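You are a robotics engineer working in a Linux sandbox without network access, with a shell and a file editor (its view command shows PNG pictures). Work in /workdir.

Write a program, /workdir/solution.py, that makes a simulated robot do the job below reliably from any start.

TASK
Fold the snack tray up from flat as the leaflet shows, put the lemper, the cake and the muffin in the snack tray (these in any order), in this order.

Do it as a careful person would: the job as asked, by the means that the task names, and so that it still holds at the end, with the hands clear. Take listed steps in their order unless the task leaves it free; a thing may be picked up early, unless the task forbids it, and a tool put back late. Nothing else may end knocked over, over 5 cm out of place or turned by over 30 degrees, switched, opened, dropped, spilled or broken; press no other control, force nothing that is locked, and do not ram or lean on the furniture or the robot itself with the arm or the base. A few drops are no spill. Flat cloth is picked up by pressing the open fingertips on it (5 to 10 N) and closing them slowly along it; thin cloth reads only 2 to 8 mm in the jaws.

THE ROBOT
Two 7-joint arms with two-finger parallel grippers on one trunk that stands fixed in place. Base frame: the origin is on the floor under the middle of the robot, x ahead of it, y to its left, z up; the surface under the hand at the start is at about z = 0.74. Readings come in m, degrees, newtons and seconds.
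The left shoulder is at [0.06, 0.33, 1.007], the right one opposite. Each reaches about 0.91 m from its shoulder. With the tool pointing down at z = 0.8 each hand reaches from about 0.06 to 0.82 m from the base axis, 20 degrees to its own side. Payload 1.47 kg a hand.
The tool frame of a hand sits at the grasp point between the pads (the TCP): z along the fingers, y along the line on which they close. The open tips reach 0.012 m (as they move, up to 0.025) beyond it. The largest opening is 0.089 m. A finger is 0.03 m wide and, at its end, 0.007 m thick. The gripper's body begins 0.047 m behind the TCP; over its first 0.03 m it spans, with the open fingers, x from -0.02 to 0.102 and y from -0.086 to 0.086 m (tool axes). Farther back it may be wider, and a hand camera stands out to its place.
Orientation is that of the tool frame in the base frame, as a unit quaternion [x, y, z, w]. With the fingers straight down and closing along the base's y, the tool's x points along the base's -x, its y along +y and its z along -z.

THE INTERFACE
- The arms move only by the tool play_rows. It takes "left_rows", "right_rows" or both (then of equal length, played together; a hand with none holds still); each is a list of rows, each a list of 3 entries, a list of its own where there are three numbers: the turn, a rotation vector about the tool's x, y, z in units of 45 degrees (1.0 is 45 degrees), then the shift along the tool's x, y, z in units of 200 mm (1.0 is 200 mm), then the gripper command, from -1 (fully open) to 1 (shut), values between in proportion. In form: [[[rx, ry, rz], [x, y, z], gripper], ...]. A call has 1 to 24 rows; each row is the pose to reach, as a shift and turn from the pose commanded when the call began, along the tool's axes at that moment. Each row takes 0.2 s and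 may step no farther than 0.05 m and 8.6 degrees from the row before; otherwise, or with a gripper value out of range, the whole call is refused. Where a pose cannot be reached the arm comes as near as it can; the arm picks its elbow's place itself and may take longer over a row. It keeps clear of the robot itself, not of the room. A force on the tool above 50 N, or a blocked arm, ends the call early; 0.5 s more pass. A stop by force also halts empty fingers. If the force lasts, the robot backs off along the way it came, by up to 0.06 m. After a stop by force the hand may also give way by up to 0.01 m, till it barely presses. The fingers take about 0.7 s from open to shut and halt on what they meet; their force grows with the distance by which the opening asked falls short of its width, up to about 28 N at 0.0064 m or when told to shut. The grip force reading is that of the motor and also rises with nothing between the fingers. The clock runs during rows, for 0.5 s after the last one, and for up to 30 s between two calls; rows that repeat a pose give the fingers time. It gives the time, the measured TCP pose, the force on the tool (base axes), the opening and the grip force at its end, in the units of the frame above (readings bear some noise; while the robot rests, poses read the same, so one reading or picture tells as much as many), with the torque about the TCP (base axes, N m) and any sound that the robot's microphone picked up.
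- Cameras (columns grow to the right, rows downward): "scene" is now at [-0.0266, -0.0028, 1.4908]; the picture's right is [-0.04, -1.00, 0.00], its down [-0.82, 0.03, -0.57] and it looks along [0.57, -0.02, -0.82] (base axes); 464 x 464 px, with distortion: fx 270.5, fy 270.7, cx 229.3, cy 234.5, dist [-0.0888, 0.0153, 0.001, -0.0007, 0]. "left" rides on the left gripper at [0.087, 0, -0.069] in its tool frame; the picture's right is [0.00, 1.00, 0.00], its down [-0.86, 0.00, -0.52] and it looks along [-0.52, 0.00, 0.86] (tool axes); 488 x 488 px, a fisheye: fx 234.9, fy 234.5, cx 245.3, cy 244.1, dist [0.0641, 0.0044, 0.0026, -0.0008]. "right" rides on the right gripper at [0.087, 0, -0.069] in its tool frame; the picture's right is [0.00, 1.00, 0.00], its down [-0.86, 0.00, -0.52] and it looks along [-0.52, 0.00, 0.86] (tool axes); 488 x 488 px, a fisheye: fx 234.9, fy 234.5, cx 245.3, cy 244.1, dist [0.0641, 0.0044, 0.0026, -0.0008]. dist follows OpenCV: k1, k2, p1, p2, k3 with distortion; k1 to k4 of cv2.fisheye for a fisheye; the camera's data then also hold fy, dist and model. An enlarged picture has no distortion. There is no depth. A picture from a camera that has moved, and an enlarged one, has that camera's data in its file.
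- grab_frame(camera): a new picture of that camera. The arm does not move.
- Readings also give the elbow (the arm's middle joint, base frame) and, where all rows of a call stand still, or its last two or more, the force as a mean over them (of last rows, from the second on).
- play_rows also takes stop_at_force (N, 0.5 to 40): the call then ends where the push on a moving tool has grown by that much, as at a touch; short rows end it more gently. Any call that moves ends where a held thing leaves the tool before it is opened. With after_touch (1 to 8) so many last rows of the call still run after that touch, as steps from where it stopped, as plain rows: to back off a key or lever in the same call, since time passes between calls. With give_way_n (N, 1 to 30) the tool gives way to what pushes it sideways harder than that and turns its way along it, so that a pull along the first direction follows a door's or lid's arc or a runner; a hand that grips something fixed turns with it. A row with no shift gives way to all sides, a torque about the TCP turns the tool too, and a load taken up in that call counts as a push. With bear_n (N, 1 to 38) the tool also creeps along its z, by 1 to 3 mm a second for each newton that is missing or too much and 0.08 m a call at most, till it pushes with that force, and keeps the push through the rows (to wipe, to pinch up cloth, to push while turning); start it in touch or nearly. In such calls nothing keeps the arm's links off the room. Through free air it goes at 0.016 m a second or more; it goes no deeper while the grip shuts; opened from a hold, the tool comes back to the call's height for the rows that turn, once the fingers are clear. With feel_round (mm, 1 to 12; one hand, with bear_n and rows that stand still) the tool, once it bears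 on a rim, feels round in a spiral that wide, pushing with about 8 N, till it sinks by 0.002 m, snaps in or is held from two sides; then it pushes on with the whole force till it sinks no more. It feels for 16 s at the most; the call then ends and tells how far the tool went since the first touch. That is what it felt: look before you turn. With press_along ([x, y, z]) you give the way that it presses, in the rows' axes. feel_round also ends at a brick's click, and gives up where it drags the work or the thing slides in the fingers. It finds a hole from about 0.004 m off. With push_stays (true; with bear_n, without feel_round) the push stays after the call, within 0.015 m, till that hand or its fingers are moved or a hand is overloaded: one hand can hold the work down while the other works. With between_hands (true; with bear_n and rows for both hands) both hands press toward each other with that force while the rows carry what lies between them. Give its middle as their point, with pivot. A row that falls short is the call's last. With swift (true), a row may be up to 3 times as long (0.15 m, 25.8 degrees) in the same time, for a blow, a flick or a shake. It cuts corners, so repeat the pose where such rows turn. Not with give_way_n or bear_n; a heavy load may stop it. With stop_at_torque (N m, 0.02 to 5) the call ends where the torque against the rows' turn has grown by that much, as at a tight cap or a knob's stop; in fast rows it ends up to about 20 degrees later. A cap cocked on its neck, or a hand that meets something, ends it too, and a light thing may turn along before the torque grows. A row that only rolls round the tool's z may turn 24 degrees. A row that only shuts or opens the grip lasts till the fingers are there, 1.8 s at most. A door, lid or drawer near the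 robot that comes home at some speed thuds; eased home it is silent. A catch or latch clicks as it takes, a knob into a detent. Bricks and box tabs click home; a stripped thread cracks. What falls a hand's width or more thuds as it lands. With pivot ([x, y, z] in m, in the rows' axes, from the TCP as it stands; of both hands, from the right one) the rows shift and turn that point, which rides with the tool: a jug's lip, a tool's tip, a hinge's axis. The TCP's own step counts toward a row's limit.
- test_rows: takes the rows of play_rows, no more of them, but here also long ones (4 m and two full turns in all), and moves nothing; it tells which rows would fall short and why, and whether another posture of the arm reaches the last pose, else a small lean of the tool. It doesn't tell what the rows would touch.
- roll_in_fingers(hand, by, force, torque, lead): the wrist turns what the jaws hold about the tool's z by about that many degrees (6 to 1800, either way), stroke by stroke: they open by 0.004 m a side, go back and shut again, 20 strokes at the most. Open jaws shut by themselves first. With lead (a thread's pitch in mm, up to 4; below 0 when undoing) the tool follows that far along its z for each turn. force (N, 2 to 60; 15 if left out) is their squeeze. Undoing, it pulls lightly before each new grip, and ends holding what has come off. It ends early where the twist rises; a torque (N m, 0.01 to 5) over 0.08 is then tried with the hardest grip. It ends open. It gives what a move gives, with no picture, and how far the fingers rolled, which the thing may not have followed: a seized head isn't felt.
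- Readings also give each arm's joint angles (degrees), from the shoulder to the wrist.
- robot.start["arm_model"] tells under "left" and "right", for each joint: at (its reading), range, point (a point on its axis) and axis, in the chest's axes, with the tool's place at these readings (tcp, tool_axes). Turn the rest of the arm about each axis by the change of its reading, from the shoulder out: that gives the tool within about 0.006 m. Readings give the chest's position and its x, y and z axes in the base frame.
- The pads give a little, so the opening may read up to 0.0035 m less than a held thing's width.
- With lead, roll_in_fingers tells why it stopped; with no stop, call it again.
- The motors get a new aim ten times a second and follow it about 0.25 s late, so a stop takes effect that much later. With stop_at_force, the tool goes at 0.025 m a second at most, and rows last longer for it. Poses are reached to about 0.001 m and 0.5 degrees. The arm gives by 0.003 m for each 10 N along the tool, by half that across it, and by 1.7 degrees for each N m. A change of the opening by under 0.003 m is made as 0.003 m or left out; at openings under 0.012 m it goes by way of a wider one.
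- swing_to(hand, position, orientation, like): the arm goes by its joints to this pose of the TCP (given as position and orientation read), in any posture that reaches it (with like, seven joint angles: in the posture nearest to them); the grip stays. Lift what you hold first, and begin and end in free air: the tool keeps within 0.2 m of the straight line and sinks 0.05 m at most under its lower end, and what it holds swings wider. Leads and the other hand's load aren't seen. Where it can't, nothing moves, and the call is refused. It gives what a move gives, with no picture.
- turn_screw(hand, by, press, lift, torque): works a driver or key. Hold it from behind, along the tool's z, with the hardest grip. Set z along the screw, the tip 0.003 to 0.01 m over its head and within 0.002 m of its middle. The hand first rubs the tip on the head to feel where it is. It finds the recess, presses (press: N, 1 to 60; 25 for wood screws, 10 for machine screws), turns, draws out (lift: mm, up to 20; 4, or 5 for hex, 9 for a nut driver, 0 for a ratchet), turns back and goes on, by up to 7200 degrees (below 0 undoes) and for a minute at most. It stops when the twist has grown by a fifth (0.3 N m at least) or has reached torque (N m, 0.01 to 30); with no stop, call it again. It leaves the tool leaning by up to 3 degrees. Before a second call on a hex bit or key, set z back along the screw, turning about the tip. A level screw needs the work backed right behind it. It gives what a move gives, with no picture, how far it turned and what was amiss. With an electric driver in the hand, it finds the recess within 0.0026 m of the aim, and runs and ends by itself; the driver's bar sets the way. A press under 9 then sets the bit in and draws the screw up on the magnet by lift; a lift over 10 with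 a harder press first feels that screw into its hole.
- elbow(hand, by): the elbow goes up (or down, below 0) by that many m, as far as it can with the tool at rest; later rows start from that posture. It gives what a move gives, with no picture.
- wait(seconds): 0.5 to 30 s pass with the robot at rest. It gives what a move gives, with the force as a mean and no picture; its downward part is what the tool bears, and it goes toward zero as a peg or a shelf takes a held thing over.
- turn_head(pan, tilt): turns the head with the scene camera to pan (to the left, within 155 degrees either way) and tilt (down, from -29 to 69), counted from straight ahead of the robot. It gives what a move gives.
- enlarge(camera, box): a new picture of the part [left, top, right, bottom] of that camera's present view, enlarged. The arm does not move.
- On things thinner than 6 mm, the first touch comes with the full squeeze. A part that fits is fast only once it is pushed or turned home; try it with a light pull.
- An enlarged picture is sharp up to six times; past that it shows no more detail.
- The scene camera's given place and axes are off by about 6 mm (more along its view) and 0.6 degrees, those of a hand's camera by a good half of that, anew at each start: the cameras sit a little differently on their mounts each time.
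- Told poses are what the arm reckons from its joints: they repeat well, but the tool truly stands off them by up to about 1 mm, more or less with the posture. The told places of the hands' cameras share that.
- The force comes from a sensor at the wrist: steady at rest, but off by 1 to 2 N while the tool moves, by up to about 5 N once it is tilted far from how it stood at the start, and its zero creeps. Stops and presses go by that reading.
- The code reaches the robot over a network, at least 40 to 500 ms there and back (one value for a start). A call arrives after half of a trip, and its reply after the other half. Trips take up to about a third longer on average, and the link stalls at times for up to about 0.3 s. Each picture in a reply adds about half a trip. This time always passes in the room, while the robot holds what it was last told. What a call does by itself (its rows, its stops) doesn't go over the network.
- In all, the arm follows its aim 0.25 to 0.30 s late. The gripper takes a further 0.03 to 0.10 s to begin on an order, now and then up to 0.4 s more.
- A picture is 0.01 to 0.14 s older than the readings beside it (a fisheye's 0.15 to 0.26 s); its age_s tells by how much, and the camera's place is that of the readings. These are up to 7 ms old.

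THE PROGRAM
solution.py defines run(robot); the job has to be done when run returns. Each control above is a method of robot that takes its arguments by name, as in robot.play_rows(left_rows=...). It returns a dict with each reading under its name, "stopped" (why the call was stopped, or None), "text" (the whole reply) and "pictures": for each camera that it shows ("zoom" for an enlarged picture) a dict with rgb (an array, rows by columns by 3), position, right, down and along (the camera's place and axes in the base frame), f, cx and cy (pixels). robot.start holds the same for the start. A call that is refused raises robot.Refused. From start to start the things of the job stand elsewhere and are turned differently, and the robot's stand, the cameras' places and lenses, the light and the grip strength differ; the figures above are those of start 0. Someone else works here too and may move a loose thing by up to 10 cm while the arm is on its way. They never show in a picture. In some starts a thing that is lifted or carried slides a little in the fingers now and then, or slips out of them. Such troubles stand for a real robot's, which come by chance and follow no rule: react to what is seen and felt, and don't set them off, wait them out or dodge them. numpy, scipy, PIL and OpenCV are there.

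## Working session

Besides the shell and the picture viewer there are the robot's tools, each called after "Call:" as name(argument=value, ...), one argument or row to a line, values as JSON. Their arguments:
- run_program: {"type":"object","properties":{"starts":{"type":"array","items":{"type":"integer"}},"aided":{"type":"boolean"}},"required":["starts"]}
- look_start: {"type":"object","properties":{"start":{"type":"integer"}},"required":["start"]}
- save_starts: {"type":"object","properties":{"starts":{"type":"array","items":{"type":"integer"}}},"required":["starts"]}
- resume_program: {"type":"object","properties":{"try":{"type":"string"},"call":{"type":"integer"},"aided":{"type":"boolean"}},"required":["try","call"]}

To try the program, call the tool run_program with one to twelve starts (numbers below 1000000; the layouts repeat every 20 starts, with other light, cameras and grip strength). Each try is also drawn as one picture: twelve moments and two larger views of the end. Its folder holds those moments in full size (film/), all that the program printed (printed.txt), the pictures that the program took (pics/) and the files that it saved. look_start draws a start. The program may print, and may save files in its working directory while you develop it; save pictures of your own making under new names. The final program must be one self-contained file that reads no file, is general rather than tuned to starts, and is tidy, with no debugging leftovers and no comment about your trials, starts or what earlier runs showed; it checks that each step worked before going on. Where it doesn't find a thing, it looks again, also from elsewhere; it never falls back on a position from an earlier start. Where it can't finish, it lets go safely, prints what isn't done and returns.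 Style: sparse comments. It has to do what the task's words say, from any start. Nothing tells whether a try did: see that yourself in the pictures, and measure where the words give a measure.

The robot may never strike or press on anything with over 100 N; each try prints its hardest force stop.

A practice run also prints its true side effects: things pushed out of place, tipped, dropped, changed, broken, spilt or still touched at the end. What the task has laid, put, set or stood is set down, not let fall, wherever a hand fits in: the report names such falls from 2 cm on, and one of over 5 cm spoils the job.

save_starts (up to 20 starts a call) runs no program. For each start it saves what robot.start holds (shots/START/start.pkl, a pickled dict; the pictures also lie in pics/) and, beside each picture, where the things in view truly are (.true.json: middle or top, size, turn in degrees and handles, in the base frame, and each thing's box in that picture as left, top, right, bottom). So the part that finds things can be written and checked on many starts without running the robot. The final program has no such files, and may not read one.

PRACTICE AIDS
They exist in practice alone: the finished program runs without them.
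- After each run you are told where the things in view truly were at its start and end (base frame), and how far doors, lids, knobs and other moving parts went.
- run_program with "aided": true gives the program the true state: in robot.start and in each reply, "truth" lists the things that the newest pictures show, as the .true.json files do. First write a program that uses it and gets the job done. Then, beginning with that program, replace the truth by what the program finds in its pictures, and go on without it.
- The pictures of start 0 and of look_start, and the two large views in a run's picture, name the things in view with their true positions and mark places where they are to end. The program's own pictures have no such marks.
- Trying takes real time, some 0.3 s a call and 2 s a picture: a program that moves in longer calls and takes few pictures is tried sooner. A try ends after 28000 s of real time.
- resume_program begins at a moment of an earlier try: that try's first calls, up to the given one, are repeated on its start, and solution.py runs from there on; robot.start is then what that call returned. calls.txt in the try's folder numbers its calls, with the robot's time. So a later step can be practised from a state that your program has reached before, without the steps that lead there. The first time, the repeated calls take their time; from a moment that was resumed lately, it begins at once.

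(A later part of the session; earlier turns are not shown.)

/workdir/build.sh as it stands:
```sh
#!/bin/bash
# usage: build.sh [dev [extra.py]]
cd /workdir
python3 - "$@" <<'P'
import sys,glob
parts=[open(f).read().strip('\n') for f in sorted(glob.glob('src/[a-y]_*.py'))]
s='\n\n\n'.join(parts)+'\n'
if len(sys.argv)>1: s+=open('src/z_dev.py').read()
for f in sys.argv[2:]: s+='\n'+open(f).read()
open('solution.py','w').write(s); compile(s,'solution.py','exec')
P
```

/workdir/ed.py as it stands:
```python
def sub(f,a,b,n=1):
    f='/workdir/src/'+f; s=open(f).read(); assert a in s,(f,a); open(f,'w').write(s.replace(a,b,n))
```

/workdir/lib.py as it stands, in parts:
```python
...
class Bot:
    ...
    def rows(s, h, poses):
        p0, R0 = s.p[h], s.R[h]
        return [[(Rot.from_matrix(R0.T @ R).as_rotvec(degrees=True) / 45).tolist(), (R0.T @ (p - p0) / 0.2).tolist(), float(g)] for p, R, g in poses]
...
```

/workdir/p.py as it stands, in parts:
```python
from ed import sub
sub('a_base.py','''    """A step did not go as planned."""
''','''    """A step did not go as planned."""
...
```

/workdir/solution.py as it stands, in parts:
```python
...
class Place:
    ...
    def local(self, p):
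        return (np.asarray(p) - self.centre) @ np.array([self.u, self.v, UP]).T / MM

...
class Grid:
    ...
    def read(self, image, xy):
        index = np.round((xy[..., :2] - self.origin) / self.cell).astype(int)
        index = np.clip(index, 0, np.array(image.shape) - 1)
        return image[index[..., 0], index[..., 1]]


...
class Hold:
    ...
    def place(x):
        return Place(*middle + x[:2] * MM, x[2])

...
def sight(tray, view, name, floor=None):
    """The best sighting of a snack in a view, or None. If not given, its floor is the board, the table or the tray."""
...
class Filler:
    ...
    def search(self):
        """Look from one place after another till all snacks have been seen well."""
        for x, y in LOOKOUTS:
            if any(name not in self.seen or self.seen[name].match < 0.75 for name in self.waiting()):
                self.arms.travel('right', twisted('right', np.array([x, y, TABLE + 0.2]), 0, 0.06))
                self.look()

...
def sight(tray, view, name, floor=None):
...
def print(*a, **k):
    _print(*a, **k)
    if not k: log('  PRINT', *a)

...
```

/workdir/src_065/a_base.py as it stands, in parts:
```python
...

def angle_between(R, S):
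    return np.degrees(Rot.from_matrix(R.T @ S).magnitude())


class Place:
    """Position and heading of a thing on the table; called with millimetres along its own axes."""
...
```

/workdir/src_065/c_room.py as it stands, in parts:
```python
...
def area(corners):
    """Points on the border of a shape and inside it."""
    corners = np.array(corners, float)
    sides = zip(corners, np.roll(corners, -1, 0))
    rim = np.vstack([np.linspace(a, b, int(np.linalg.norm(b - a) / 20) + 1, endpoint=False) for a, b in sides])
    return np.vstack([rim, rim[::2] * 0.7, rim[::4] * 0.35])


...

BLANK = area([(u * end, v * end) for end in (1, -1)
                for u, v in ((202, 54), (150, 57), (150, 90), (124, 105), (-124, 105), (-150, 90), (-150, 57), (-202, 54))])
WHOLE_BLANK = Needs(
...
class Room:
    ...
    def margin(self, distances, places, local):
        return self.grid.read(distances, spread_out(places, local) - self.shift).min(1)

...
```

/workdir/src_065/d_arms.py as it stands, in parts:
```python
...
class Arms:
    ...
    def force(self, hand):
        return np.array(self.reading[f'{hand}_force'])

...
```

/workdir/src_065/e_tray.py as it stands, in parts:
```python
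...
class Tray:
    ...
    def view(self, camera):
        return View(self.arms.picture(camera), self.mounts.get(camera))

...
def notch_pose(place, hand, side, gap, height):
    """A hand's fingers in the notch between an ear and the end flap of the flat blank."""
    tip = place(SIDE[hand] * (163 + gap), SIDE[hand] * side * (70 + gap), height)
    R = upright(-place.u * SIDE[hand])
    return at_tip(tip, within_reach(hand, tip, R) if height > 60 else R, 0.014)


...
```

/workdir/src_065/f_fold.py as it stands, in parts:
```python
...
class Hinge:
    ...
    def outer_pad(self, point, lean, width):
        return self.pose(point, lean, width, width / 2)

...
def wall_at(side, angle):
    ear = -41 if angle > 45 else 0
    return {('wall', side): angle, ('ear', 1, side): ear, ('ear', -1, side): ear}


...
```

```bash
cd /workdir && ./build.sh && wc -l solution.py && python3 - <<'E'
import ast,re,collections
s=open('solution.py').read(); t=ast.parse(s)
names=collections.Counter(re.findall(r'[A-Za-z_]\w*',s))
for n in ast.walk(t):
    if isinstance(n,(ast.FunctionDef,ast.ClassDef)) and names[n.name]<2: print('unused',n.name)
    if isinstance(n,ast.Name) and isinstance(n.ctx,ast.Store) and names[n.id]<2: print('unused',n.id)
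for f in ast.walk(t):
    if isinstance(f,ast.FunctionDef):
        st={n.id for n in ast.walk(f) if isinstance(n,ast.Name) and isinstance(n.ctx,ast.Store)}|{a.arg for a in f.args.args}
        ld={n.id for n in ast.walk(f) if isinstance(n,ast.Name) and isinstance(n.ctx,ast.Load)}
        if st-ld-{'_','self'}: print(f.name,st-ld-{'_','self'})
print('max line',max(map(len,s.split('\n'))), sum(len(l)>120 for l in s.split('\n')))
print([l for l in s.split('\n') if re.search(r'open\(|truth|trace|debug|trial|pickle|save|start \d',l)])
E
grep -n "#" solution.py | grep -v "# ----"
```

```text
1510 solution.py
unused angle_between
unused __call__
max line 129 17
[]
173:# Millimetres. Creases are named ('wall', side), ('ear', end, side) and ('outer' | 'top' | 'inner', end).
274:        # Steps along each normal are about half a pixel long.
468:# Joint angles for a hand that points down straight ahead of its shoulder.
965:# Radius, angle and lean of the finger that carries a wall over.
1145:# Millimetres. `shape` outlines the part that has the colours, which show gaps of up to twice `seam`
1146:# and vary in brightness by up to `grain`.
```

```bash
cd /workdir && python3 - <<'E'
from ed import sub
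sub('a_base.py','''def angle_between(R, S):
    return np.degrees(Rot.from_matrix(R.T @ S).magnitude())


''','')
E
./build.sh; cp solution.py v/before_wrap.py; awk 'length>120 {print FILENAME": "$0}' src/[a-y]_*.py
```

```text
src/c_room.py:                 for u, v in ((202, 54), (150, 57), (150, 90), (124, 105), (-124, 105), (-150, 90), (-150, 57), (-202, 54))])
src/c_room.py:         return np.min([self.reach_margin(places, hand, point, 0.26, 0.71), self.margin(self.to_edge, places, point) - 0.015,
src/d_arms.py:         position, orientation, width = (self.reading[f'{hand}_{name}'] for name in ('position', 'orientation', 'gripper_width'))
src/e_tray.py:         arms.move(hand, notch_pose(tray.place, hand, side, 12, 40), notch_pose(tray.place, hand, side, 12, 14), step=0.02)
src/f_fold.py:             rows = [self.outer_pad(polar(radius, angle + turn * k), lean + tilt * k, width) for k in np.arange(1, 6) / 5]
src/f_fold.py:             ease = (arms.aim[hand].p - rows[0].p) @ sideways + np.clip(arms.force(hand) @ sideways / 1200, -0.004, 0.004)
src/f_fold.py:         arms.move(hand, self.outer_pad(self.pad_at(1) + (16, 8), lean, width), self.outer_pad((61, 30), lean, width), step=0.004)
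src/f_fold.py:         lapsed = self.arms.force(self.hand)[2] < self.force / 2 or 'passed its limit' in (self.arms.reading['stopped'] or '')
src/f_fold.py:         tray.look(hand, 60 * end, -10 * side, tray.place.u * end, shapes=[wall_at(side, a) for a in (0, 15, 30, 50, 70, 90)])
src/f_fold.py:     for point, *grip in (((-25, 74), 19, 28, 5), ((-32, 69), 17, 56, 15), ((-36, 62), 15, 56, 25), ((-37, 55), 15, 56, 31)):
src/f_fold.py:     for way in ((((-30, 46), 14, 52), ((-29, 42), 10, 32)), (((-30, 30), 5, 32), ((-31, 20), 0, 33), ((-31, 5), 0, 33))):
src/f_fold.py:     arms.play({hand: [hinge.inner_pad((2 - width, 8.5 - width / 10), 0, width, 31) for width in (29, 25, 21, 17, 13, 13)]})
src/h_fill.py:     return np.vstack([np.linspace(p, q, int(np.linalg.norm(q - p) / 5), endpoint=False) for p, q in zip(corners, corners[1:])])
src/h_fill.py:             ways = [(place.yaw + turn, along, snack.width, abs(along) / 20) for turn in (0, 180) for along in (0, -10, 10)]
src/h_fill.py:         """Close the fingers lightly on a snack. Returns the grasp, the hand's lean and the snack's middle in the grasp."""
src/h_fill.py:         between, middle = sight(self.tray, self.tray.view('right'), name, seen.floor), grasp.place.local(seen.place.centre)
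src/h_fill.py:         u, v, turn = np.stack(np.meshgrid(np.arange(-67, 68, 2), np.arange(-30, 31, 5), (0, 90, 180, 270))).reshape(3, -1)
```

```bash
cd /workdir && python3 - <<'E'
from ed import sub
sub('c_room.py','''BLANK = area([(u * end, v * end) for end in (1, -1)
                for u, v in ((202, 54), (150, 57), (150, 90), (124, 105), (-124, 105), (-150, 90), (-150, 57), (-202, 54))])''',
'''BLANK = area([(u * end, v * end) for end in (1, -1) for u, v in (
    (202, 54), (150, 57), (150, 90), (124, 105), (-124, 105), (-150, 90), (-150, 57), (-202, 54))])''')
sub('c_room.py',"0.26, 0.71), self.margin(self.to_edge, places, point) - 0.015,","0.26, 0.71),\n                       self.margin(self.to_edge, places, point) - 0.015,")
sub('d_arms.py',"(self.reading[f'{hand}_{name}'] for name in ('position',","(self.reading[f'{hand}_{name}']\n                                        for name in ('position',")
sub('e_tray.py',"side, 12, 40), notch_pose(tray.place, hand, side, 12, 14), step=0.02)","side, 12, 40), notch_pose(tray.place, hand, side, 12, 14),\n                  step=0.02)")
sub('f_fold.py',"lean + tilt * k, width) for k in np.arange(1, 6) / 5]","lean + tilt * k, width)\n                    for k in np.arange(1, 6) / 5]")
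sub('f_fold.py',"ease = (arms.aim[hand].p - rows[0].p) @ sideways + np.clip(arms.force(hand) @ sideways / 1200, -0.004, 0.004)","ease = ((arms.aim[hand].p - rows[0].p) @ sideways\n                    + np.clip(arms.force(hand) @ sideways / 1200, -0.004, 0.004))")
sub('f_fold.py',"self.outer_pad((61, 30), lean, width), step=0.004)","self.outer_pad((61, 30), lean, width),\n                  step=0.004)")
sub('f_fold.py',"lapsed = self.arms.force(self.hand)[2] < self.force / 2 or 'passed its limit' in (self.arms.reading['stopped'] or '')","lapsed = (self.arms.force(self.hand)[2] < self.force / 2\n                  or 'passed its limit' in (self.arms.reading['stopped'] or ''))")
sub('f_fold.py',"tray.place.u * end, shapes=[wall_at(side, a) for a in (0, 15,","tray.place.u * end,\n                  shapes=[wall_at(side, a) for a in (0, 15,")
sub('f_fold.py',"((-32, 69), 17, 56, 15), ((-36, 62)","((-32, 69), 17, 56, 15),\n                         ((-36, 62)")
sub('f_fold.py',"((-29, 42), 10, 32)), (((-30, 30)","((-29, 42), 10, 32)),\n                (((-30, 30)")
sub('f_fold.py',"0, width, 31) for width in (29,","0, width, 31)\n                      for width in (29,")
sub('h_fill.py',"endpoint=False) for p, q in zip(corners, corners[1:])])","endpoint=False)\n                      for p, q in zip(corners, corners[1:])])")
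sub('h_fill.py',"abs(along) / 20) for turn in (0, 180)","abs(along) / 20)\n                    for turn in (0, 180)")
sub('h_fill.py',"Returns the grasp, the hand's lean and the snack's middle in the grasp.","Returns the grasp, the hand's lean and the snack's offset in it.")
sub('h_fill.py',"between, middle = sight(self.tray, self.tray.view('right'), name, seen.floor), grasp.place.local(seen.place.centre)","between = sight(self.tray, self.tray.view('right'), name, seen.floor)\n        middle = grasp.place.local(seen.place.centre)")
sub('h_fill.py',"u, v, turn = np.stack(np.meshgrid(np.arange(-67, 68, 2), np.arange(-30, 31, 5), (0, 90, 180, 270))).reshape(3, -1)","ranges = np.arange(-67, 68, 2), np.arange(-30, 31, 5), (0, 90, 180, 270)\n        u, v, turn = np.stack(np.meshgrid(*ranges)).reshape(3, -1)")
E
./build.sh; awk 'length>120' solution.py | wc -l; python3 - <<'E'
import ast,difflib
a,b=(ast.unparse(ast.parse(open(f).read())).split('\n') for f in ('/workdir/v/before_wrap.py','/workdir/solution.py'))
print('\n'.join(l[:150] for l in difflib.unified_diff(a,b,n=0,lineterm='')))
E
python3 -c "import solution; print('imports')"; md5sum solution.py; cp solution.py v/final_candidate.py
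```

```text
0
--- 
+++ 
@@ -1169 +1169 @@
-        """Close the fingers lightly on a snack. Returns the grasp, the hand's lean and the snack's middle in the grasp."""
+        """Close the fingers lightly on a snack. Returns the grasp, the hand's lean and the snack's offset in it."""
@@ -1193 +1193,2 @@
-        between, middle = (sight(self.tray, self.tray.view('right'), name, seen.floor), grasp.place.local(seen.place.centre))
+        between = sight(self.tray, self.tray.view('right'), name, seen.floor)
+        middle = grasp.place.local(seen.place.centre)
@@ -1214 +1215,2 @@
-        u, v, turn = np.stack(np.meshgrid(np.arange(-67, 68, 2), np.arange(-30, 31, 5), (0, 90, 180, 270))).reshape(3, -1)
+        ranges = (np.arange(-67, 68, 2), np.arange(-30, 31, 5), (0, 90, 180, 270))
+        u, v, turn = np.stack(np.meshgrid(*ranges)).reshape(3, -1)
imports
3f611370b5f1196aee0a215763063792  solution.py
```

Call:
run_program(
  starts=[44,45,46,47,48,49,50,51,52,53],
)

```text
start 44: the program ran to its end; ended at 728 s after 391 calls; force stops 0; side effects: none; picture: runs/068_start44/film.png
truly, at the start (base frame, m): snack tray middle [0.558, 0.193, 0.741], turned -71.0 degrees; lemper middle [0.663, -0.093, 0.766], turned -156.0 degrees; snack tray inside top [0.562, 0.195, 0.743], turned -71.0 degrees; cake middle [0.593, -0.128, 0.765], turned 119.0 degrees; muffin middle [0.524, -0.163, 0.767], turned 116.0 degrees; cake board middle [0.593, -0.128, 0.744], turned 116.0 degrees; snack tray right front ear middle [0.523, 0.054, 0.741], turned to 0.0 degrees (shut 90.0, open 0.0); snack tray front wall middle [0.482, 0.167, 0.741], turned to -0.0 degrees (shut 90.0, open 0.0); snack tray left front ear middle [0.444, 0.28, 0.741], turned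 to -0.0 degrees (shut 90.0, open 0.0); snack tray right inner wall middle [0.617, 0.027, 0.741], turned to -0.0 degrees (shut 90.0, open 0.0); snack tray right wall top middle [0.608, 0.052, 0.741], turned to -0.0 degrees (shut 90.0, open 0.0); snack tray left outer wall middle [0.518, 0.309, 0.741], turned to 0.0 degrees (shut 90.0, open 0.0); snack tray left wall top middle [0.509, 0.335, 0.741], turned to -0.0 degrees (shut 90.0, open 0.0); snack tray right outer wall middle [0.599, 0.078, 0.741], turned to 0.0 degrees (shut 90.0, open 0.0); sieve disc middle [0.645, -0.335, 0.75], turned -90.0 degrees; snack tray left inner wall middle [0.5, 0.36, 0.741], turned to -0.0 degrees (shut 90.0, open 0.0)
truly, at the end (base frame, m): snack tray middle [0.462, 0.144, 0.741], turned -87.0 degrees; lemper middle [0.458, 0.19, 0.76], turned 4.0 degrees; snack tray inside top [0.466, 0.145, 0.743], turned -87.0 degrees; cake middle [0.46, 0.136, 0.759], turned -176.0 degrees; muffin middle [0.463, 0.093, 0.761], turned 149.0 degrees; snack tray left wall top middle [0.457, 0.24, 0.79], turned to 83.2 degrees (shut 90.0, open 0.0); snack tray right wall top middle [0.467, 0.049, 0.79], turned to 82.0 degrees (shut 90.0, open 0.0); snack tray right front ear middle [0.435, 0.048, 0.765], turned to 89.5 degrees (shut 90.0, open 0.0); snack tray left outer wall middle [0.457, 0.243, 0.766], turned to 89.4 degrees (shut 90.0, open 0.0); snack tray left inner wall middle [0.457, 0.236, 0.767], turned to 95.9 degrees (shut 90.0, open 0.0); snack tray right outer wall middle [0.468, 0.046, 0.766], turned to 89.4 degrees (shut 90.0, open 0.0); snack tray right inner wall middle [0.467, 0.053, 0.767], turned to 97.0 degrees (shut 90.0, open 0.0); snack tray right back ear middle [0.499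, 0.051, 0.765], turned to 89.5 degrees (shut 90.0, open 0.0); cake board middle [0.593, -0.128, 0.744], turned 116.0 degrees; snack tray front wall middle [0.405, 0.141, 0.766], turned to 89.4 degrees (shut 90.0, open 0.0); snack tray back wall middle [0.519, 0.148, 0.766], turned to 89.4 degrees (shut 90.0, open 0.0)
truly, parts that move: snack tray right front ear turns from 90 (shut) to 0 (open) degrees: 0 at the start, -78.9 to 158.5 on the way, 89.5 at the end; snack tray front wall turns from 90 (shut) to 0 (open) degrees: -0 at the start, -0 to 161.5 on the way, 89.4 at the end; snack tray left front ear turns from 90 (shut) to 0 (open) degrees: -0 at the start, -78.9 to 155.9 on the way, 89.5 at the end; snack tray right inner wall turns from 90 (shut) to 0 (open) degrees: -0 at the start, -0.8 to 103.8 on the way, 97 at the end; snack tray right wall top turns from 90 (shut) to 0 (open) degrees: -0 at the start, -0 to 95.5 on the way, 82 at the end; snack tray left outer wall turns from 90 (shut) to 0 (open) degrees: 0 at the start, 0 to 90.5 on the way, 89.4 at the end; snack tray left wall top turns from 90 (shut) to 0 (open) degrees: -0 at the start, -0.1 to 99.3 on the way, 83.2 at the end; snack tray right outer wall turns from 90 (shut) to 0 (open) degrees: 0 at the start, 0 to 89.7 on the way, 89.4 at the end
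The tray is folded and the snacks are in it.

start 45: the program ran to its end; ended at 792 s after 388 calls; force stops 0; side effects: none; picture: runs/068_start45/film.png
truly, at the start (base frame, m): snack tray middle [0.473, 0.256, 0.741], turned 66.0 degrees; lemper middle [0.574, -0.153, 0.766], turned 87.0 degrees; snack tray inside top [0.47, 0.258, 0.743], turned 66.0 degrees; cake middle [0.576, -0.075, 0.765], turned 2.0 degrees; muffin middle [0.577, 0.002, 0.767], turned -1.0 degrees; cake board middle [0.576, -0.075, 0.744], turned -1.0 degrees; snack tray left inner wall middle [0.403, 0.094, 0.741], turned to -0.0 degrees (shut 90.0, open 0.0); snack tray left front ear middle [0.498, 0.115, 0.741], turned to -0.0 degrees (shut 90.0, open 0.0); snack tray back wall middle [0.399, 0.288, 0.741], turned to -0.0 degrees (shut 90.0, open 0.0); snack tray left wall top middle [0.414, 0.119, 0.741], turned to -0.0 degrees (shut 90.0, open 0.0); snack tray left back ear middle [0.353, 0.178, 0.741], turned to 0.0 degrees (shut 90.0, open 0.0); snack tray left outer wall middle [0.424, 0.144, 0.741], turned to 0.0 degrees (shut 90.0, open 0.0); sieve disc middle [0.595, -0.285, 0.75], turned -90.0 degrees; snack tray front wall middle [0.547, 0.224, 0.741], turned to -0.0 degrees (shut 90.0, open 0.0); snack tray right back ear middle [0.448, 0.397, 0.741], turned to -0.0 degrees (shut 90.0, open 0.0); snack tray right outer wall middle [0.522, 0.368, 0.741], turned to 0.0 degrees (shut 90.0, open 0.0)
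truly, at the end (base frame, m): snack tray middle [0.429, 0.175, 0.741], turned 98.0 degrees; lemper middle [0.422, 0.219, 0.76], turned -172.0 degrees; snack tray inside top [0.425, 0.174, 0.743], turned 98.0 degrees; cake middle [0.428, 0.165, 0.759], turned 8.0 degrees; muffin middle [0.435, 0.122, 0.761], turned 21.0 degrees; snack tray right wall top middle [0.416, 0.269, 0.79], turned to 83.8 degrees (shut 90.0, open 0.0); snack tray left wall top middle [0.442, 0.081, 0.79], turned to 82.7 degrees (shut 90.0, open 0.0); snack tray right outer wall middle [0.415, 0.273, 0.766], turned to 89.4 degrees (shut 90.0, open 0.0); snack tray left back ear middle [0.41, 0.076, 0.764], turned to 89.5 degrees (shut 90.0, open 0.0); snack tray right inner wall middle [0.416, 0.266, 0.767], turned to 95.3 degrees (shut 90.0, open 0.0); snack tray left outer wall middle [0.443, 0.077, 0.766], turned to 89.4 degrees (shut 90.0, open 0.0); snack tray left inner wall middle [0.442, 0.084, 0.767], turned to 96.3 degrees (shut 90.0, open 0.0); cake board middle [0.576, -0.075, 0.744], turned -1.0 degrees; snack tray back wall middle [0.373, 0.167, 0.766], turned to 89.4 degrees (shut 90.0, open 0.0); snack tray front wall middle [0.485, 0.183, 0.766], turned to 89.4 degrees (shut 90.0, open 0.0); sieve disc middle [0.595, -0.285, 0.75], turned -90.0 degrees
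truly, parts that move: snack tray left inner wall turns from 90 (shut) to 0 (open) degrees: -0 at the start, -0 to 109.7 on the way, 96.3 at the end; snack tray left front ear turns from 90 (shut) to 0 (open) degrees: -0 at the start, -78.9 to 155.6 on the way, 89.5 at the end; snack tray back wall turns from 90 (shut) to 0 (open) degrees: -0 at the start, -0 to 161.5 on the way, 89.4 at the end; snack tray left wall top turns from 90 (shut) to 0 (open) degrees: -0 at the start, -0 to 95.5 on the way, 82.7 at the end; snack tray left back ear turns from 90 (shut) to 0 (open) degrees: 0 at the start, -78.9 to 157.8 on the way, 89.5 at the end; snack tray left outer wall turns from 90 (shut) to 0 (open) degrees: 0 at the start, 0 to 90.5 on the way, 89.4 at the end; snack tray front wall turns from 90 (shut) to 0 (open) degrees: -0 at the start, -0 to 161.2 on the way, 89.4 at the end; snack tray right back ear turns from 90 (shut) to 0 (open) degrees: -0 at the start, -78.9 to 158.2 on the way, 89.5 at the end
The tray is folded and the snacks are in it.

start 46: the program ran to its end; ended at 806 s after 400 calls; force stops 0; side effects: none; picture: runs/068_start46/film.png
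truly, at the start (base frame, m): snack tray middle [0.473, 0.249, 0.741], turned 29.0 degrees; lemper middle [0.651, -0.121, 0.766], turned 158.0 degrees; snack tray inside top [0.471, 0.252, 0.743], turned 29.0 degrees; cake middle [0.578, -0.095, 0.765], turned 73.0 degrees; muffin middle [0.505, -0.068, 0.767], turned 70.0 degrees; snack tray back wall middle [0.434, 0.319, 0.741], turned to -0.0 degrees (shut 90.0, open 0.0); snack tray front wall middle [0.512, 0.178, 0.741], turned to -0.0 degrees (shut 90.0, open 0.0); snack tray right outer wall middle [0.58, 0.308, 0.741], turned to 0.0 degrees (shut 90.0, open 0.0); snack tray right back ear middle [0.539, 0.376, 0.741], turned to -0.0 degrees (shut 90.0, open 0.0); snack tray left outer wall middle [0.365, 0.189, 0.741], turned to 0.0 degrees (shut 90.0, open 0.0); snack tray left back ear middle [0.33, 0.26, 0.741], turned to 0.0 degrees (shut 90.0, open 0.0); snack tray right wall top middle [0.604, 0.321, 0.741], turned to -0.0 degrees (shut 90.0, open 0.0); snack tray right front ear middle [0.615, 0.237, 0.741], turned to 0.0 degrees (shut 90.0, open 0.0); snack tray left wall top middle [0.341, 0.176, 0.741], turned to -0.0 degrees (shut 90.0, open 0.0); snack tray left front ear middle [0.406, 0.122, 0.741], turned to -0.0 degrees (shut 90.0, open 0.0); snack tray right inner wall middle [0.627, 0.334, 0.741], turned to -0.0 degrees (shut 90.0, open 0.0)
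truly, at the end (base frame, m): snack tray middle [0.429, 0.168, 0.741], turned 94.0 degrees; lemper middle [0.426, 0.212, 0.76], turned -176.0 degrees; snack tray inside top [0.425, 0.168, 0.743], turned 94.0 degrees; cake middle [0.43, 0.156, 0.759], turned -176.0 degrees; muffin middle [0.433, 0.115, 0.761], turned 89.0 degrees; snack tray right wall top middle [0.421, 0.263, 0.79], turned to 85.6 degrees (shut 90.0, open 0.0); snack tray left wall top middle [0.436, 0.073, 0.79], turned to 84.1 degrees (shut 90.0, open 0.0); snack tray left back ear middle [0.404, 0.071, 0.764], turned to 89.5 degrees (shut 90.0, open 0.0); snack tray right outer wall middle [0.421, 0.266, 0.766], turned to 89.4 degrees (shut 90.0, open 0.0); snack tray left outer wall middle [0.436, 0.07, 0.766], turned to 89.4 degrees (shut 90.0, open 0.0); snack tray right inner wall middle [0.422, 0.259, 0.766], turned to 93.5 degrees (shut 90.0, open 0.0); snack tray left inner wall middle [0.436, 0.077, 0.767], turned to 95.0 degrees (shut 90.0, open 0.0); snack tray left front ear middle [0.468, 0.076, 0.764], turned to 89.5 degrees (shut 90.0, open 0.0); cake board middle [0.578, -0.095, 0.744], turned 70.0 degrees; snack tray back wall middle [0.372, 0.164, 0.766], turned to 89.4 degrees (shut 90.0, open 0.0); snack tray front wall middle [0.485, 0.173, 0.766], turned to 89.4 degrees (shut 90.0, open 0.0)
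truly, parts that move: snack tray back wall turns from 90 (shut) to 0 (open) degrees: -0 at the start, -0 to 161.4 on the way, 89.4 at the end; snack tray front wall turns from 90 (shut) to 0 (open) degrees: -0 at the start, -0 to 161.1 on the way, 89.4 at the end; snack tray right outer wall turns from 90 (shut) to 0 (open) degrees: 0 at the start, 0 to 90.5 on the way, 89.4 at the end; snack tray right back ear turns from 90 (shut) to 0 (open) degrees: -0 at the start, -78.9 to 156.7 on the way, 89.5 at the end; snack tray left outer wall turns from 90 (shut) to 0 (open) degrees: 0 at the start, 0 to 90.5 on the way, 89.4 at the end; snack tray left back ear turns from 90 (shut) to 0 (open) degrees: 0 at the start, -78.9 to 156 on the way, 89.5 at the end; snack tray right wall top turns from 90 (shut) to 0 (open) degrees: -0 at the start, -0 to 99.2 on the way, 85.6 at the end; snack tray right front ear turns from 90 (shut) to 0 (open) degrees: 0 at the start, -78.9 to 158.3 on the way, 89.5 at the end
The tray is folded and the snacks are in it.

start 47: the program ran to its end; ended at 786 s after 365 calls; force stops 0; side effects: none; picture: runs/068_start47/film.png
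truly, at the start (base frame, m): snack tray middle [0.459, 0.085, 0.741], turned -104.0 degrees; lemper middle [0.451, -0.269, 0.766], turned -9.0 degrees; snack tray inside top [0.463, 0.084, 0.743], turned -104.0 degrees; cake middle [0.529, -0.278, 0.765], turned -94.0 degrees; muffin middle [0.605, -0.286, 0.767], turned -97.0 degrees; snack tray back wall middle [0.538, 0.066, 0.741], turned to -0.0 degrees (shut 90.0, open 0.0); snack tray front wall middle [0.381, 0.105, 0.741], turned to -0.0 degrees (shut 90.0, open 0.0); snack tray right outer wall middle [0.429, -0.033, 0.741], turned to 0.0 degrees (shut 90.0, open 0.0); snack tray right back ear middle [0.507, -0.05, 0.741], turned to -0.0 degrees (shut 90.0, open 0.0); snack tray right wall top middle [0.423, -0.06, 0.741], turned to -0.0 degrees (shut 90.0, open 0.0); snack tray right front ear middle [0.353, -0.011, 0.741], turned to 0.0 degrees (shut 90.0, open 0.0); snack tray left outer wall middle [0.489, 0.204, 0.741], turned to 0.0 degrees (shut 90.0, open 0.0); snack tray right inner wall middle [0.416, -0.086, 0.741], turned to -0.0 degrees (shut 90.0, open 0.0); snack tray left back ear middle [0.565, 0.182, 0.741], turned to 0.0 degrees (shut 90.0, open 0.0); snack tray left front ear middle [0.412, 0.221, 0.741], turned to -0.0 degrees (shut 90.0, open 0.0); snack tray left wall top middle [0.496, 0.231, 0.741], turned to -0.0 degrees (shut 90.0, open 0.0)
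truly, at the end (base frame, m): snack tray middle [0.448, 0.088, 0.741], turned -93.0 degrees; lemper middle [0.449, 0.135, 0.76], turned -3.0 degrees; snack tray inside top [0.452, 0.088, 0.743], turned -93.0 degrees; cake middle [0.446, 0.078, 0.759], turned 177.0 degrees; muffin middle [0.445, 0.036, 0.761], turned -54.0 degrees; snack tray right wall top middle [0.444, -0.007, 0.79], turned to 85.2 degrees (shut 90.0, open 0.0); snack tray left wall top middle [0.453, 0.183, 0.79], turned to 89.3 degrees (shut 90.0, open 0.0); snack tray right outer wall middle [0.443, -0.01, 0.766], turned to 89.4 degrees (shut 90.0, open 0.0); snack tray left outer wall middle [0.453, 0.186, 0.766], turned to 89.4 degrees (shut 90.0, open 0.0); snack tray right inner wall middle [0.444, -0.003, 0.767], turned to 93.9 degrees (shut 90.0, open 0.0); snack tray left inner wall middle [0.453, 0.179, 0.766], turned to 89.8 degrees (shut 90.0, open 0.0); cake board middle [0.529, -0.278, 0.744], turned -97.0 degrees; snack tray front wall middle [0.391, 0.091, 0.766], turned to 89.4 degrees (shut 90.0, open 0.0); snack tray back wall middle [0.505, 0.085, 0.766], turned to 89.4 degrees (shut 90.0, open 0.0); tray leaflet middle [0.76, 0.193, 0.873], turned -107.0 degrees; sieve disc middle [0.645, -0.485, 0.75], turned -90.0 degrees
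truly, parts that move: snack tray back wall turns from 90 (shut) to 0 (open) degrees: -0 at the start, -0 to 161.2 on the way, 89.4 at the end; snack tray front wall turns from 90 (shut) to 0 (open) degrees: -0 at the start, -0 to 161.5 on the way, 89.4 at the end; snack tray right outer wall turns from 90 (shut) to 0 (open) degrees: 0 at the start, 0 to 89.9 on the way, 89.4 at the end; snack tray right back ear turns from 90 (shut) to 0 (open) degrees: -0 at the start, -78.9 to 154.9 on the way, 89.5 at the end; snack tray right wall top turns from 90 (shut) to 0 (open) degrees: -0 at the start, -0 to 93.7 on the way, 85.2 at the end; snack tray right front ear turns from 90 (shut) to 0 (open) degrees: 0 at the start, -78.9 to 157.1 on the way, 89.5 at the end; snack tray left outer wall turns from 90 (shut) to 0 (open) degrees: 0 at the start, 0 to 90.4 on the way, 89.4 at the end; snack tray right inner wall turns from 90 (shut) to 0 (open) degrees: -0 at the start, -0 to 109.7 on the way, 93.9 at the end
The tray is folded and the snacks are in it.

start 48: the program ran to its end; ended at 891 s after 397 calls; force stops 0; side effects: none; picture: runs/068_start48/film.png
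truly, at the start (base frame, m): snack tray middle [0.387, 0.126, 0.741], turned -123.0 degrees; lemper middle [0.397, -0.174, 0.766], turned -23.0 degrees; snack tray inside top [0.39, 0.124, 0.743], turned -123.0 degrees; cake middle [0.47, -0.202, 0.765], turned -108.0 degrees; muffin middle [0.542, -0.229, 0.767], turned -111.0 degrees; snack tray back wall middle [0.455, 0.083, 0.741], turned to -0.0 degrees (shut 90.0, open 0.0); snack tray left back ear middle [0.518, 0.184, 0.741], turned to 0.0 degrees (shut 90.0, open 0.0); snack tray right back ear middle [0.389, -0.017, 0.741], turned to -0.0 degrees (shut 90.0, open 0.0); snack tray left outer wall middle [0.452, 0.229, 0.741], turned to 0.0 degrees (shut 90.0, open 0.0); snack tray right outer wall middle [0.321, 0.023, 0.741], turned to 0.0 degrees (shut 90.0, open 0.0); snack tray front wall middle [0.319, 0.17, 0.741], turned to -0.0 degrees (shut 90.0, open 0.0); snack tray left wall top middle [0.467, 0.253, 0.741], turned to -0.0 degrees (shut 90.0, open 0.0); snack tray right wall top middle [0.306, 0.0, 0.741], turned to -0.0 degrees (shut 90.0, open 0.0); snack tray left inner wall middle [0.482, 0.275, 0.741], turned to -0.0 degrees (shut 90.0, open 0.0); snack tray left front ear middle [0.384, 0.27, 0.741], turned to -0.0 degrees (shut 90.0, open 0.0); cake board middle [0.47, -0.202, 0.744], turned -111.0 degrees
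truly, at the end (base frame, m): snack tray middle [0.387, 0.08, 0.741], turned -88.0 degrees; lemper middle [0.387, 0.123, 0.76], turned 2.0 degrees; snack tray inside top [0.391, 0.08, 0.743], turned -88.0 degrees; cake middle [0.386, 0.07, 0.759], turned -178.0 degrees; muffin middle [0.39, 0.027, 0.761], turned -82.0 degrees; cake board middle [0.47, -0.202, 0.744], turned -111.0 degrees; snack tray left wall top middle [0.384, 0.175, 0.79], turned to 83.0 degrees (shut 90.0, open 0.0); snack tray right wall top middle [0.39, -0.016, 0.79], turned to 83.6 degrees (shut 90.0, open 0.0); snack tray left outer wall middle [0.384, 0.178, 0.766], turned to 89.4 degrees (shut 90.0, open 0.0); snack tray right outer wall middle [0.39, -0.019, 0.766], turned to 89.4 degrees (shut 90.0, open 0.0); snack tray left inner wall middle [0.384, 0.171, 0.767], turned to 96.1 degrees (shut 90.0, open 0.0); snack tray right inner wall middle [0.39, -0.012, 0.767], turned to 95.5 degrees (shut 90.0, open 0.0); snack tray right back ear middle [0.422, -0.015, 0.764], turned to 89.5 degrees (shut 90.0, open 0.0); tray leaflet middle [0.674, 0.27, 0.873], turned -109.0 degrees; snack tray front wall middle [0.331, 0.078, 0.766], turned to 89.4 degrees (shut 90.0, open 0.0); snack tray back wall middle [0.444, 0.081, 0.766], turned to 89.4 degrees (shut 90.0, open 0.0)
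truly, parts that move: snack tray back wall turns from 90 (shut) to 0 (open) degrees: -0 at the start, -0 to 161.2 on the way, 89.4 at the end; snack tray left back ear turns from 90 (shut) to 0 (open) degrees: 0 at the start, -78.9 to 153.8 on the way, 89.5 at the end; snack tray right back ear turns from 90 (shut) to 0 (open) degrees: -0 at the start, -78.9 to 156.9 on the way, 89.5 at the end; snack tray left outer wall turns from 90 (shut) to 0 (open) degrees: 0 at the start, 0 to 90.5 on the way, 89.4 at the end; snack tray right outer wall turns from 90 (shut) to 0 (open) degrees: 0 at the start, 0 to 90.6 on the way, 89.4 at the end; snack tray front wall turns from 90 (shut) to 0 (open) degrees: -0 at the start, -0 to 161.4 on the way, 89.4 at the end; snack tray left wall top turns from 90 (shut) to 0 (open) degrees: -0 at the start, -0 to 99.2 on the way, 83 at the end; snack tray right wall top turns from 90 (shut) to 0 (open) degrees: -0 at the start, -0 to 86.8 on the way, 83.6 at the end
The tray is folded and the snacks are in it.

start 49: the program ran to its end; ended at 750 s after 399 calls; force stops 0; side effects: none; picture: runs/068_start49/film.png
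truly, at the start (base frame, m): snack tray middle [0.575, 0.288, 0.741], turned 132.0 degrees; lemper middle [0.534, -0.196, 0.766], turned 146.0 degrees; snack tray inside top [0.572, 0.285, 0.743], turned 132.0 degrees; cake middle [0.468, -0.154, 0.765], turned 61.0 degrees; muffin middle [0.402, -0.113, 0.767], turned 58.0 degrees; snack tray right back ear middle [0.436, 0.323, 0.741], turned to -0.0 degrees (shut 90.0, open 0.0); snack tray back wall middle [0.515, 0.234, 0.741], turned to -0.0 degrees (shut 90.0, open 0.0); snack tray right outer wall middle [0.493, 0.379, 0.741], turned to 0.0 degrees (shut 90.0, open 0.0); snack tray right wall top middle [0.475, 0.399, 0.741], turned to -0.0 degrees (shut 90.0, open 0.0); snack tray right inner wall middle [0.457, 0.419, 0.741], turned to -0.0 degrees (shut 90.0, open 0.0); snack tray left back ear middle [0.596, 0.146, 0.741], turned to 0.0 degrees (shut 90.0, open 0.0); snack tray right front ear middle [0.554, 0.429, 0.741], turned to 0.0 degrees (shut 90.0, open 0.0); snack tray front wall middle [0.635, 0.342, 0.741], turned to -0.0 degrees (shut 90.0, open 0.0); snack tray left outer wall middle [0.657, 0.197, 0.741], turned to 0.0 degrees (shut 90.0, open 0.0); snack tray left wall top middle [0.676, 0.177, 0.741], turned to -0.0 degrees (shut 90.0, open 0.0); snack tray left front ear middle [0.714, 0.252, 0.741], turned to -0.0 degrees (shut 90.0, open 0.0)
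truly, at the end (base frame, m): snack tray middle [0.458, 0.147, 0.741], turned 92.0 degrees; lemper middle [0.458, 0.192, 0.76], turned -177.0 degrees; snack tray inside top [0.454, 0.146, 0.743], turned 92.0 degrees; cake middle [0.457, 0.137, 0.759], turned 3.0 degrees; muffin middle [0.461, 0.093, 0.761], turned 75.0 degrees; cake board middle [0.468, -0.154, 0.744], turned 58.0 degrees; snack tray right wall top middle [0.454, 0.242, 0.79], turned to 89.2 degrees (shut 90.0, open 0.0); snack tray left wall top middle [0.462, 0.051, 0.79], turned to 85.9 degrees (shut 90.0, open 0.0); snack tray left back ear middle [0.43, 0.05, 0.764], turned to 89.5 degrees (shut 90.0, open 0.0); snack tray right outer wall middle [0.454, 0.245, 0.766], turned to 89.4 degrees (shut 90.0, open 0.0); snack tray right inner wall middle [0.454, 0.238, 0.766], turned to 90.0 degrees (shut 90.0, open 0.0); snack tray left outer wall middle [0.462, 0.048, 0.766], turned to 89.4 degrees (shut 90.0, open 0.0); snack tray left inner wall middle [0.462, 0.055, 0.766], turned to 93.3 degrees (shut 90.0, open 0.0); snack tray left front ear middle [0.494, 0.053, 0.764], turned to 89.5 degrees (shut 90.0, open 0.0); snack tray back wall middle [0.401, 0.144, 0.766], turned to 89.4 degrees (shut 90.0, open 0.0); snack tray front wall middle [0.515, 0.149, 0.766], turned to 89.4 degrees (shut 90.0, open 0.0)
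truly, parts that move: snack tray right back ear turns from 90 (shut) to 0 (open) degrees: -0 at the start, -78.9 to 157.7 on the way, 89.5 at the end; snack tray back wall turns from 90 (shut) to 0 (open) degrees: -0 at the start, -0 to 161.6 on the way, 89.4 at the end; snack tray right outer wall turns from 90 (shut) to 0 (open) degrees: 0 at the start, 0 to 89.8 on the way, 89.4 at the end; snack tray right wall top turns from 90 (shut) to 0 (open) degrees: -0 at the start, -0 to 98.8 on the way, 89.2 at the end; snack tray right inner wall turns from 90 (shut) to 0 (open) degrees: -0 at the start, -0 to 101.3 on the way, 90 at the end; snack tray left back ear turns from 90 (shut) to 0 (open) degrees: 0 at the start, -78.9 to 157.3 on the way, 89.5 at the end; snack tray right front ear turns from 90 (shut) to 0 (open) degrees: 0 at the start, -78.9 to 155.6 on the way, 89.5 at the end; snack tray front wall turns from 90 (shut) to 0 (open) degrees: -0 at the start, -0 to 161.1 on the way, 89.4 at the end
The tray is folded and the snacks are in it.

start 50: the program ran to its end; ended at 821 s after 404 calls; force stops 0; side effects: none; picture: runs/068_start50/film.png
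truly, at the start (base frame, m): snack tray middle [0.627, 0.088, 0.741], turned -79.0 degrees; lemper middle [0.601, -0.211, 0.766], turned -28.0 degrees; snack tray inside top [0.631, 0.089, 0.743], turned -79.0 degrees; cake middle [0.672, -0.244, 0.765], turned -113.0 degrees; muffin middle [0.741, -0.278, 0.767], turned -116.0 degrees; snack tray front wall middle [0.548, 0.072, 0.741], turned to -0.0 degrees (shut 90.0, open 0.0); snack tray left front ear middle [0.526, 0.189, 0.741], turned to -0.0 degrees (shut 90.0, open 0.0); snack tray left outer wall middle [0.603, 0.208, 0.741], turned to 0.0 degrees (shut 90.0, open 0.0); snack tray right front ear middle [0.573, -0.045, 0.741], turned to 0.0 degrees (shut 90.0, open 0.0); snack tray left wall top middle [0.597, 0.235, 0.741], turned to -0.0 degrees (shut 90.0, open 0.0); snack tray left inner wall middle [0.592, 0.261, 0.741], turned to -0.0 degrees (shut 90.0, open 0.0); snack tray right outer wall middle [0.651, -0.032, 0.741], turned to 0.0 degrees (shut 90.0, open 0.0); snack tray back wall middle [0.706, 0.104, 0.741], turned to -0.0 degrees (shut 90.0, open 0.0); snack tray right wall top middle [0.656, -0.059, 0.741], turned to -0.0 degrees (shut 90.0, open 0.0); snack tray left back ear middle [0.681, 0.22, 0.741], turned to 0.0 degrees (shut 90.0, open 0.0); snack tray right inner wall middle [0.661, -0.085, 0.741], turned to -0.0 degrees (shut 90.0, open 0.0)
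truly, at the end (base frame, m): snack tray middle [0.483, 0.129, 0.741], turned -91.0 degrees; lemper middle [0.484, 0.175, 0.76], turned -1.0 degrees; snack tray inside top [0.487, 0.129, 0.743], turned -91.0 degrees; cake middle [0.483, 0.118, 0.759], turned -1.0 degrees; muffin middle [0.482, 0.076, 0.761], turned -71.0 degrees; snack tray right wall top middle [0.482, 0.034, 0.79], turned to 83.5 degrees (shut 90.0, open 0.0); snack tray left wall top middle [0.485, 0.224, 0.79], turned to 88.9 degrees (shut 90.0, open 0.0); snack tray right front ear middle [0.45, 0.034, 0.764], turned to 89.5 degrees (shut 90.0, open 0.0); snack tray left outer wall middle [0.485, 0.227, 0.766], turned to 89.4 degrees (shut 90.0, open 0.0); snack tray right outer wall middle [0.482, 0.03, 0.766], turned to 89.4 degrees (shut 90.0, open 0.0); snack tray right inner wall middle [0.482, 0.037, 0.767], turned to 95.6 degrees (shut 90.0, open 0.0); snack tray left inner wall middle [0.485, 0.22, 0.766], turned to 90.2 degrees (shut 90.0, open 0.0); snack tray front wall middle [0.427, 0.13, 0.766], turned to 89.4 degrees (shut 90.0, open 0.0); snack tray back wall middle [0.54, 0.128, 0.766], turned to 89.4 degrees (shut 90.0, open 0.0); cake board middle [0.672, -0.244, 0.744], turned -116.0 degrees
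truly, parts that move: snack tray front wall turns from 90 (shut) to 0 (open) degrees: -0 at the start, -0 to 161.5 on the way, 89.4 at the end; snack tray left front ear turns from 90 (shut) to 0 (open) degrees: -0 at the start, -78.9 to 160.4 on the way, 89.5 at the end; snack tray left outer wall turns from 90 (shut) to 0 (open) degrees: 0 at the start, 0 to 89.7 on the way, 89.4 at the end; snack tray right front ear turns from 90 (shut) to 0 (open) degrees: 0 at the start, -78.9 to 156.5 on the way, 89.5 at the end; snack tray left wall top turns from 90 (shut) to 0 (open) degrees: -0 at the start, -0 to 99 on the way, 88.9 at the end; snack tray left inner wall turns from 90 (shut) to 0 (open) degrees: -0 at the start, -0 to 101.8 on the way, 90.2 at the end; snack tray right outer wall turns from 90 (shut) to 0 (open) degrees: 0 at the start, 0 to 90.4 on the way, 89.4 at the end; snack tray back wall turns from 90 (shut) to 0 (open) degrees: -0 at the start, -0 to 161.2 on the way, 89.4 at the end
The tray is folded and the snacks are in it.

start 51: the program ran to its end; ended at 770 s after 399 calls; force stops 0; side effects: none; picture: runs/068_start51/film.png
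truly, at the start (base frame, m): snack tray middle [0.48, 0.211, 0.741], turned 33.0 degrees; lemper middle [0.585, -0.124, 0.766], turned -64.0 degrees; snack tray inside top [0.478, 0.215, 0.743], turned 33.0 degrees; cake middle [0.622, -0.193, 0.765], turned -149.0 degrees; muffin middle [0.658, -0.261, 0.767], turned -152.0 degrees; cake board middle [0.622, -0.193, 0.744], turned -152.0 degrees; snack tray left outer wall middle [0.377, 0.145, 0.741], turned to 0.0 degrees (shut 90.0, open 0.0); snack tray left back ear middle [0.337, 0.213, 0.741], turned to 0.0 degrees (shut 90.0, open 0.0); snack tray back wall middle [0.436, 0.279, 0.741], turned to -0.0 degrees (shut 90.0, open 0.0); snack tray left wall top middle [0.354, 0.13, 0.741], turned to -0.0 degrees (shut 90.0, open 0.0); snack tray left front ear middle [0.423, 0.08, 0.741], turned to -0.0 degrees (shut 90.0, open 0.0); snack tray front wall middle [0.524, 0.144, 0.741], turned to -0.0 degrees (shut 90.0, open 0.0); snack tray left inner wall middle [0.332, 0.115, 0.741], turned to -0.0 degrees (shut 90.0, open 0.0); snack tray right outer wall middle [0.583, 0.278, 0.741], turned to 0.0 degrees (shut 90.0, open 0.0); snack tray right back ear middle [0.537, 0.343, 0.741], turned to -0.0 degrees (shut 90.0, open 0.0); snack tray right front ear middle [0.623, 0.21, 0.741], turned to 0.0 degrees (shut 90.0, open 0.0)
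truly, at the end (base frame, m): snack tray middle [0.436, 0.168, 0.741], turned 95.0 degrees; lemper middle [0.432, 0.214, 0.76], turned 5.0 degrees; snack tray inside top [0.432, 0.167, 0.743], turned 95.0 degrees; cake middle [0.436, 0.158, 0.759], turned -175.0 degrees; muffin middle [0.44, 0.118, 0.761], turned -102.0 degrees; snack tray right wall top middle [0.428, 0.263, 0.79], turned to 86.6 degrees (shut 90.0, open 0.0); snack tray left wall top middle [0.445, 0.073, 0.79], turned to 82.3 degrees (shut 90.0, open 0.0); snack tray left back ear middle [0.413, 0.07, 0.764], turned to 89.5 degrees (shut 90.0, open 0.0); snack tray right outer wall middle [0.428, 0.266, 0.766], turned to 89.4 degrees (shut 90.0, open 0.0); snack tray right inner wall middle [0.428, 0.259, 0.766], turned to 92.5 degrees (shut 90.0, open 0.0); snack tray left outer wall middle [0.445, 0.07, 0.766], turned to 89.4 degrees (shut 90.0, open 0.0); snack tray left inner wall middle [0.445, 0.077, 0.767], turned to 96.8 degrees (shut 90.0, open 0.0); snack tray back wall middle [0.38, 0.163, 0.766], turned to 89.4 degrees (shut 90.0, open 0.0); cake board middle [0.622, -0.193, 0.744], turned -152.0 degrees; snack tray front wall middle [0.493, 0.173, 0.766], turned to 89.4 degrees (shut 90.0, open 0.0); tray leaflet middle [0.79, 0.359, 0.873], turned -87.0 degrees
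truly, parts that move: snack tray left outer wall turns from 90 (shut) to 0 (open) degrees: 0 at the start, 0 to 90.5 on the way, 89.4 at the end; snack tray left back ear turns from 90 (shut) to 0 (open) degrees: 0 at the start, -78.9 to 155.7 on the way, 89.5 at the end; snack tray back wall turns from 90 (shut) to 0 (open) degrees: -0 at the start, -0 to 161.5 on the way, 89.4 at the end; snack tray left wall top turns from 90 (shut) to 0 (open) degrees: -0 at the start, -0 to 93.4 on the way, 82.3 at the end; snack tray left front ear turns from 90 (shut) to 0 (open) degrees: -0 at the start, -78.9 to 155.2 on the way, 89.5 at the end; snack tray front wall turns from 90 (shut) to 0 (open) degrees: -0 at the start, -0 to 161.1 on the way, 89.4 at the end; snack tray left inner wall turns from 90 (shut) to 0 (open) degrees: -0 at the start, -0 to 109.9 on the way, 96.8 at the end; snack tray right outer wall turns from 90 (shut) to 0 (open) degrees: 0 at the start, 0 to 90.5 on the way, 89.4 at the end
The tray is folded and the snacks are in it.

start 52: the program ran to its end; ended at 709 s after 387 calls; force stops 0; side effects: none; picture: runs/068_start52/film.png
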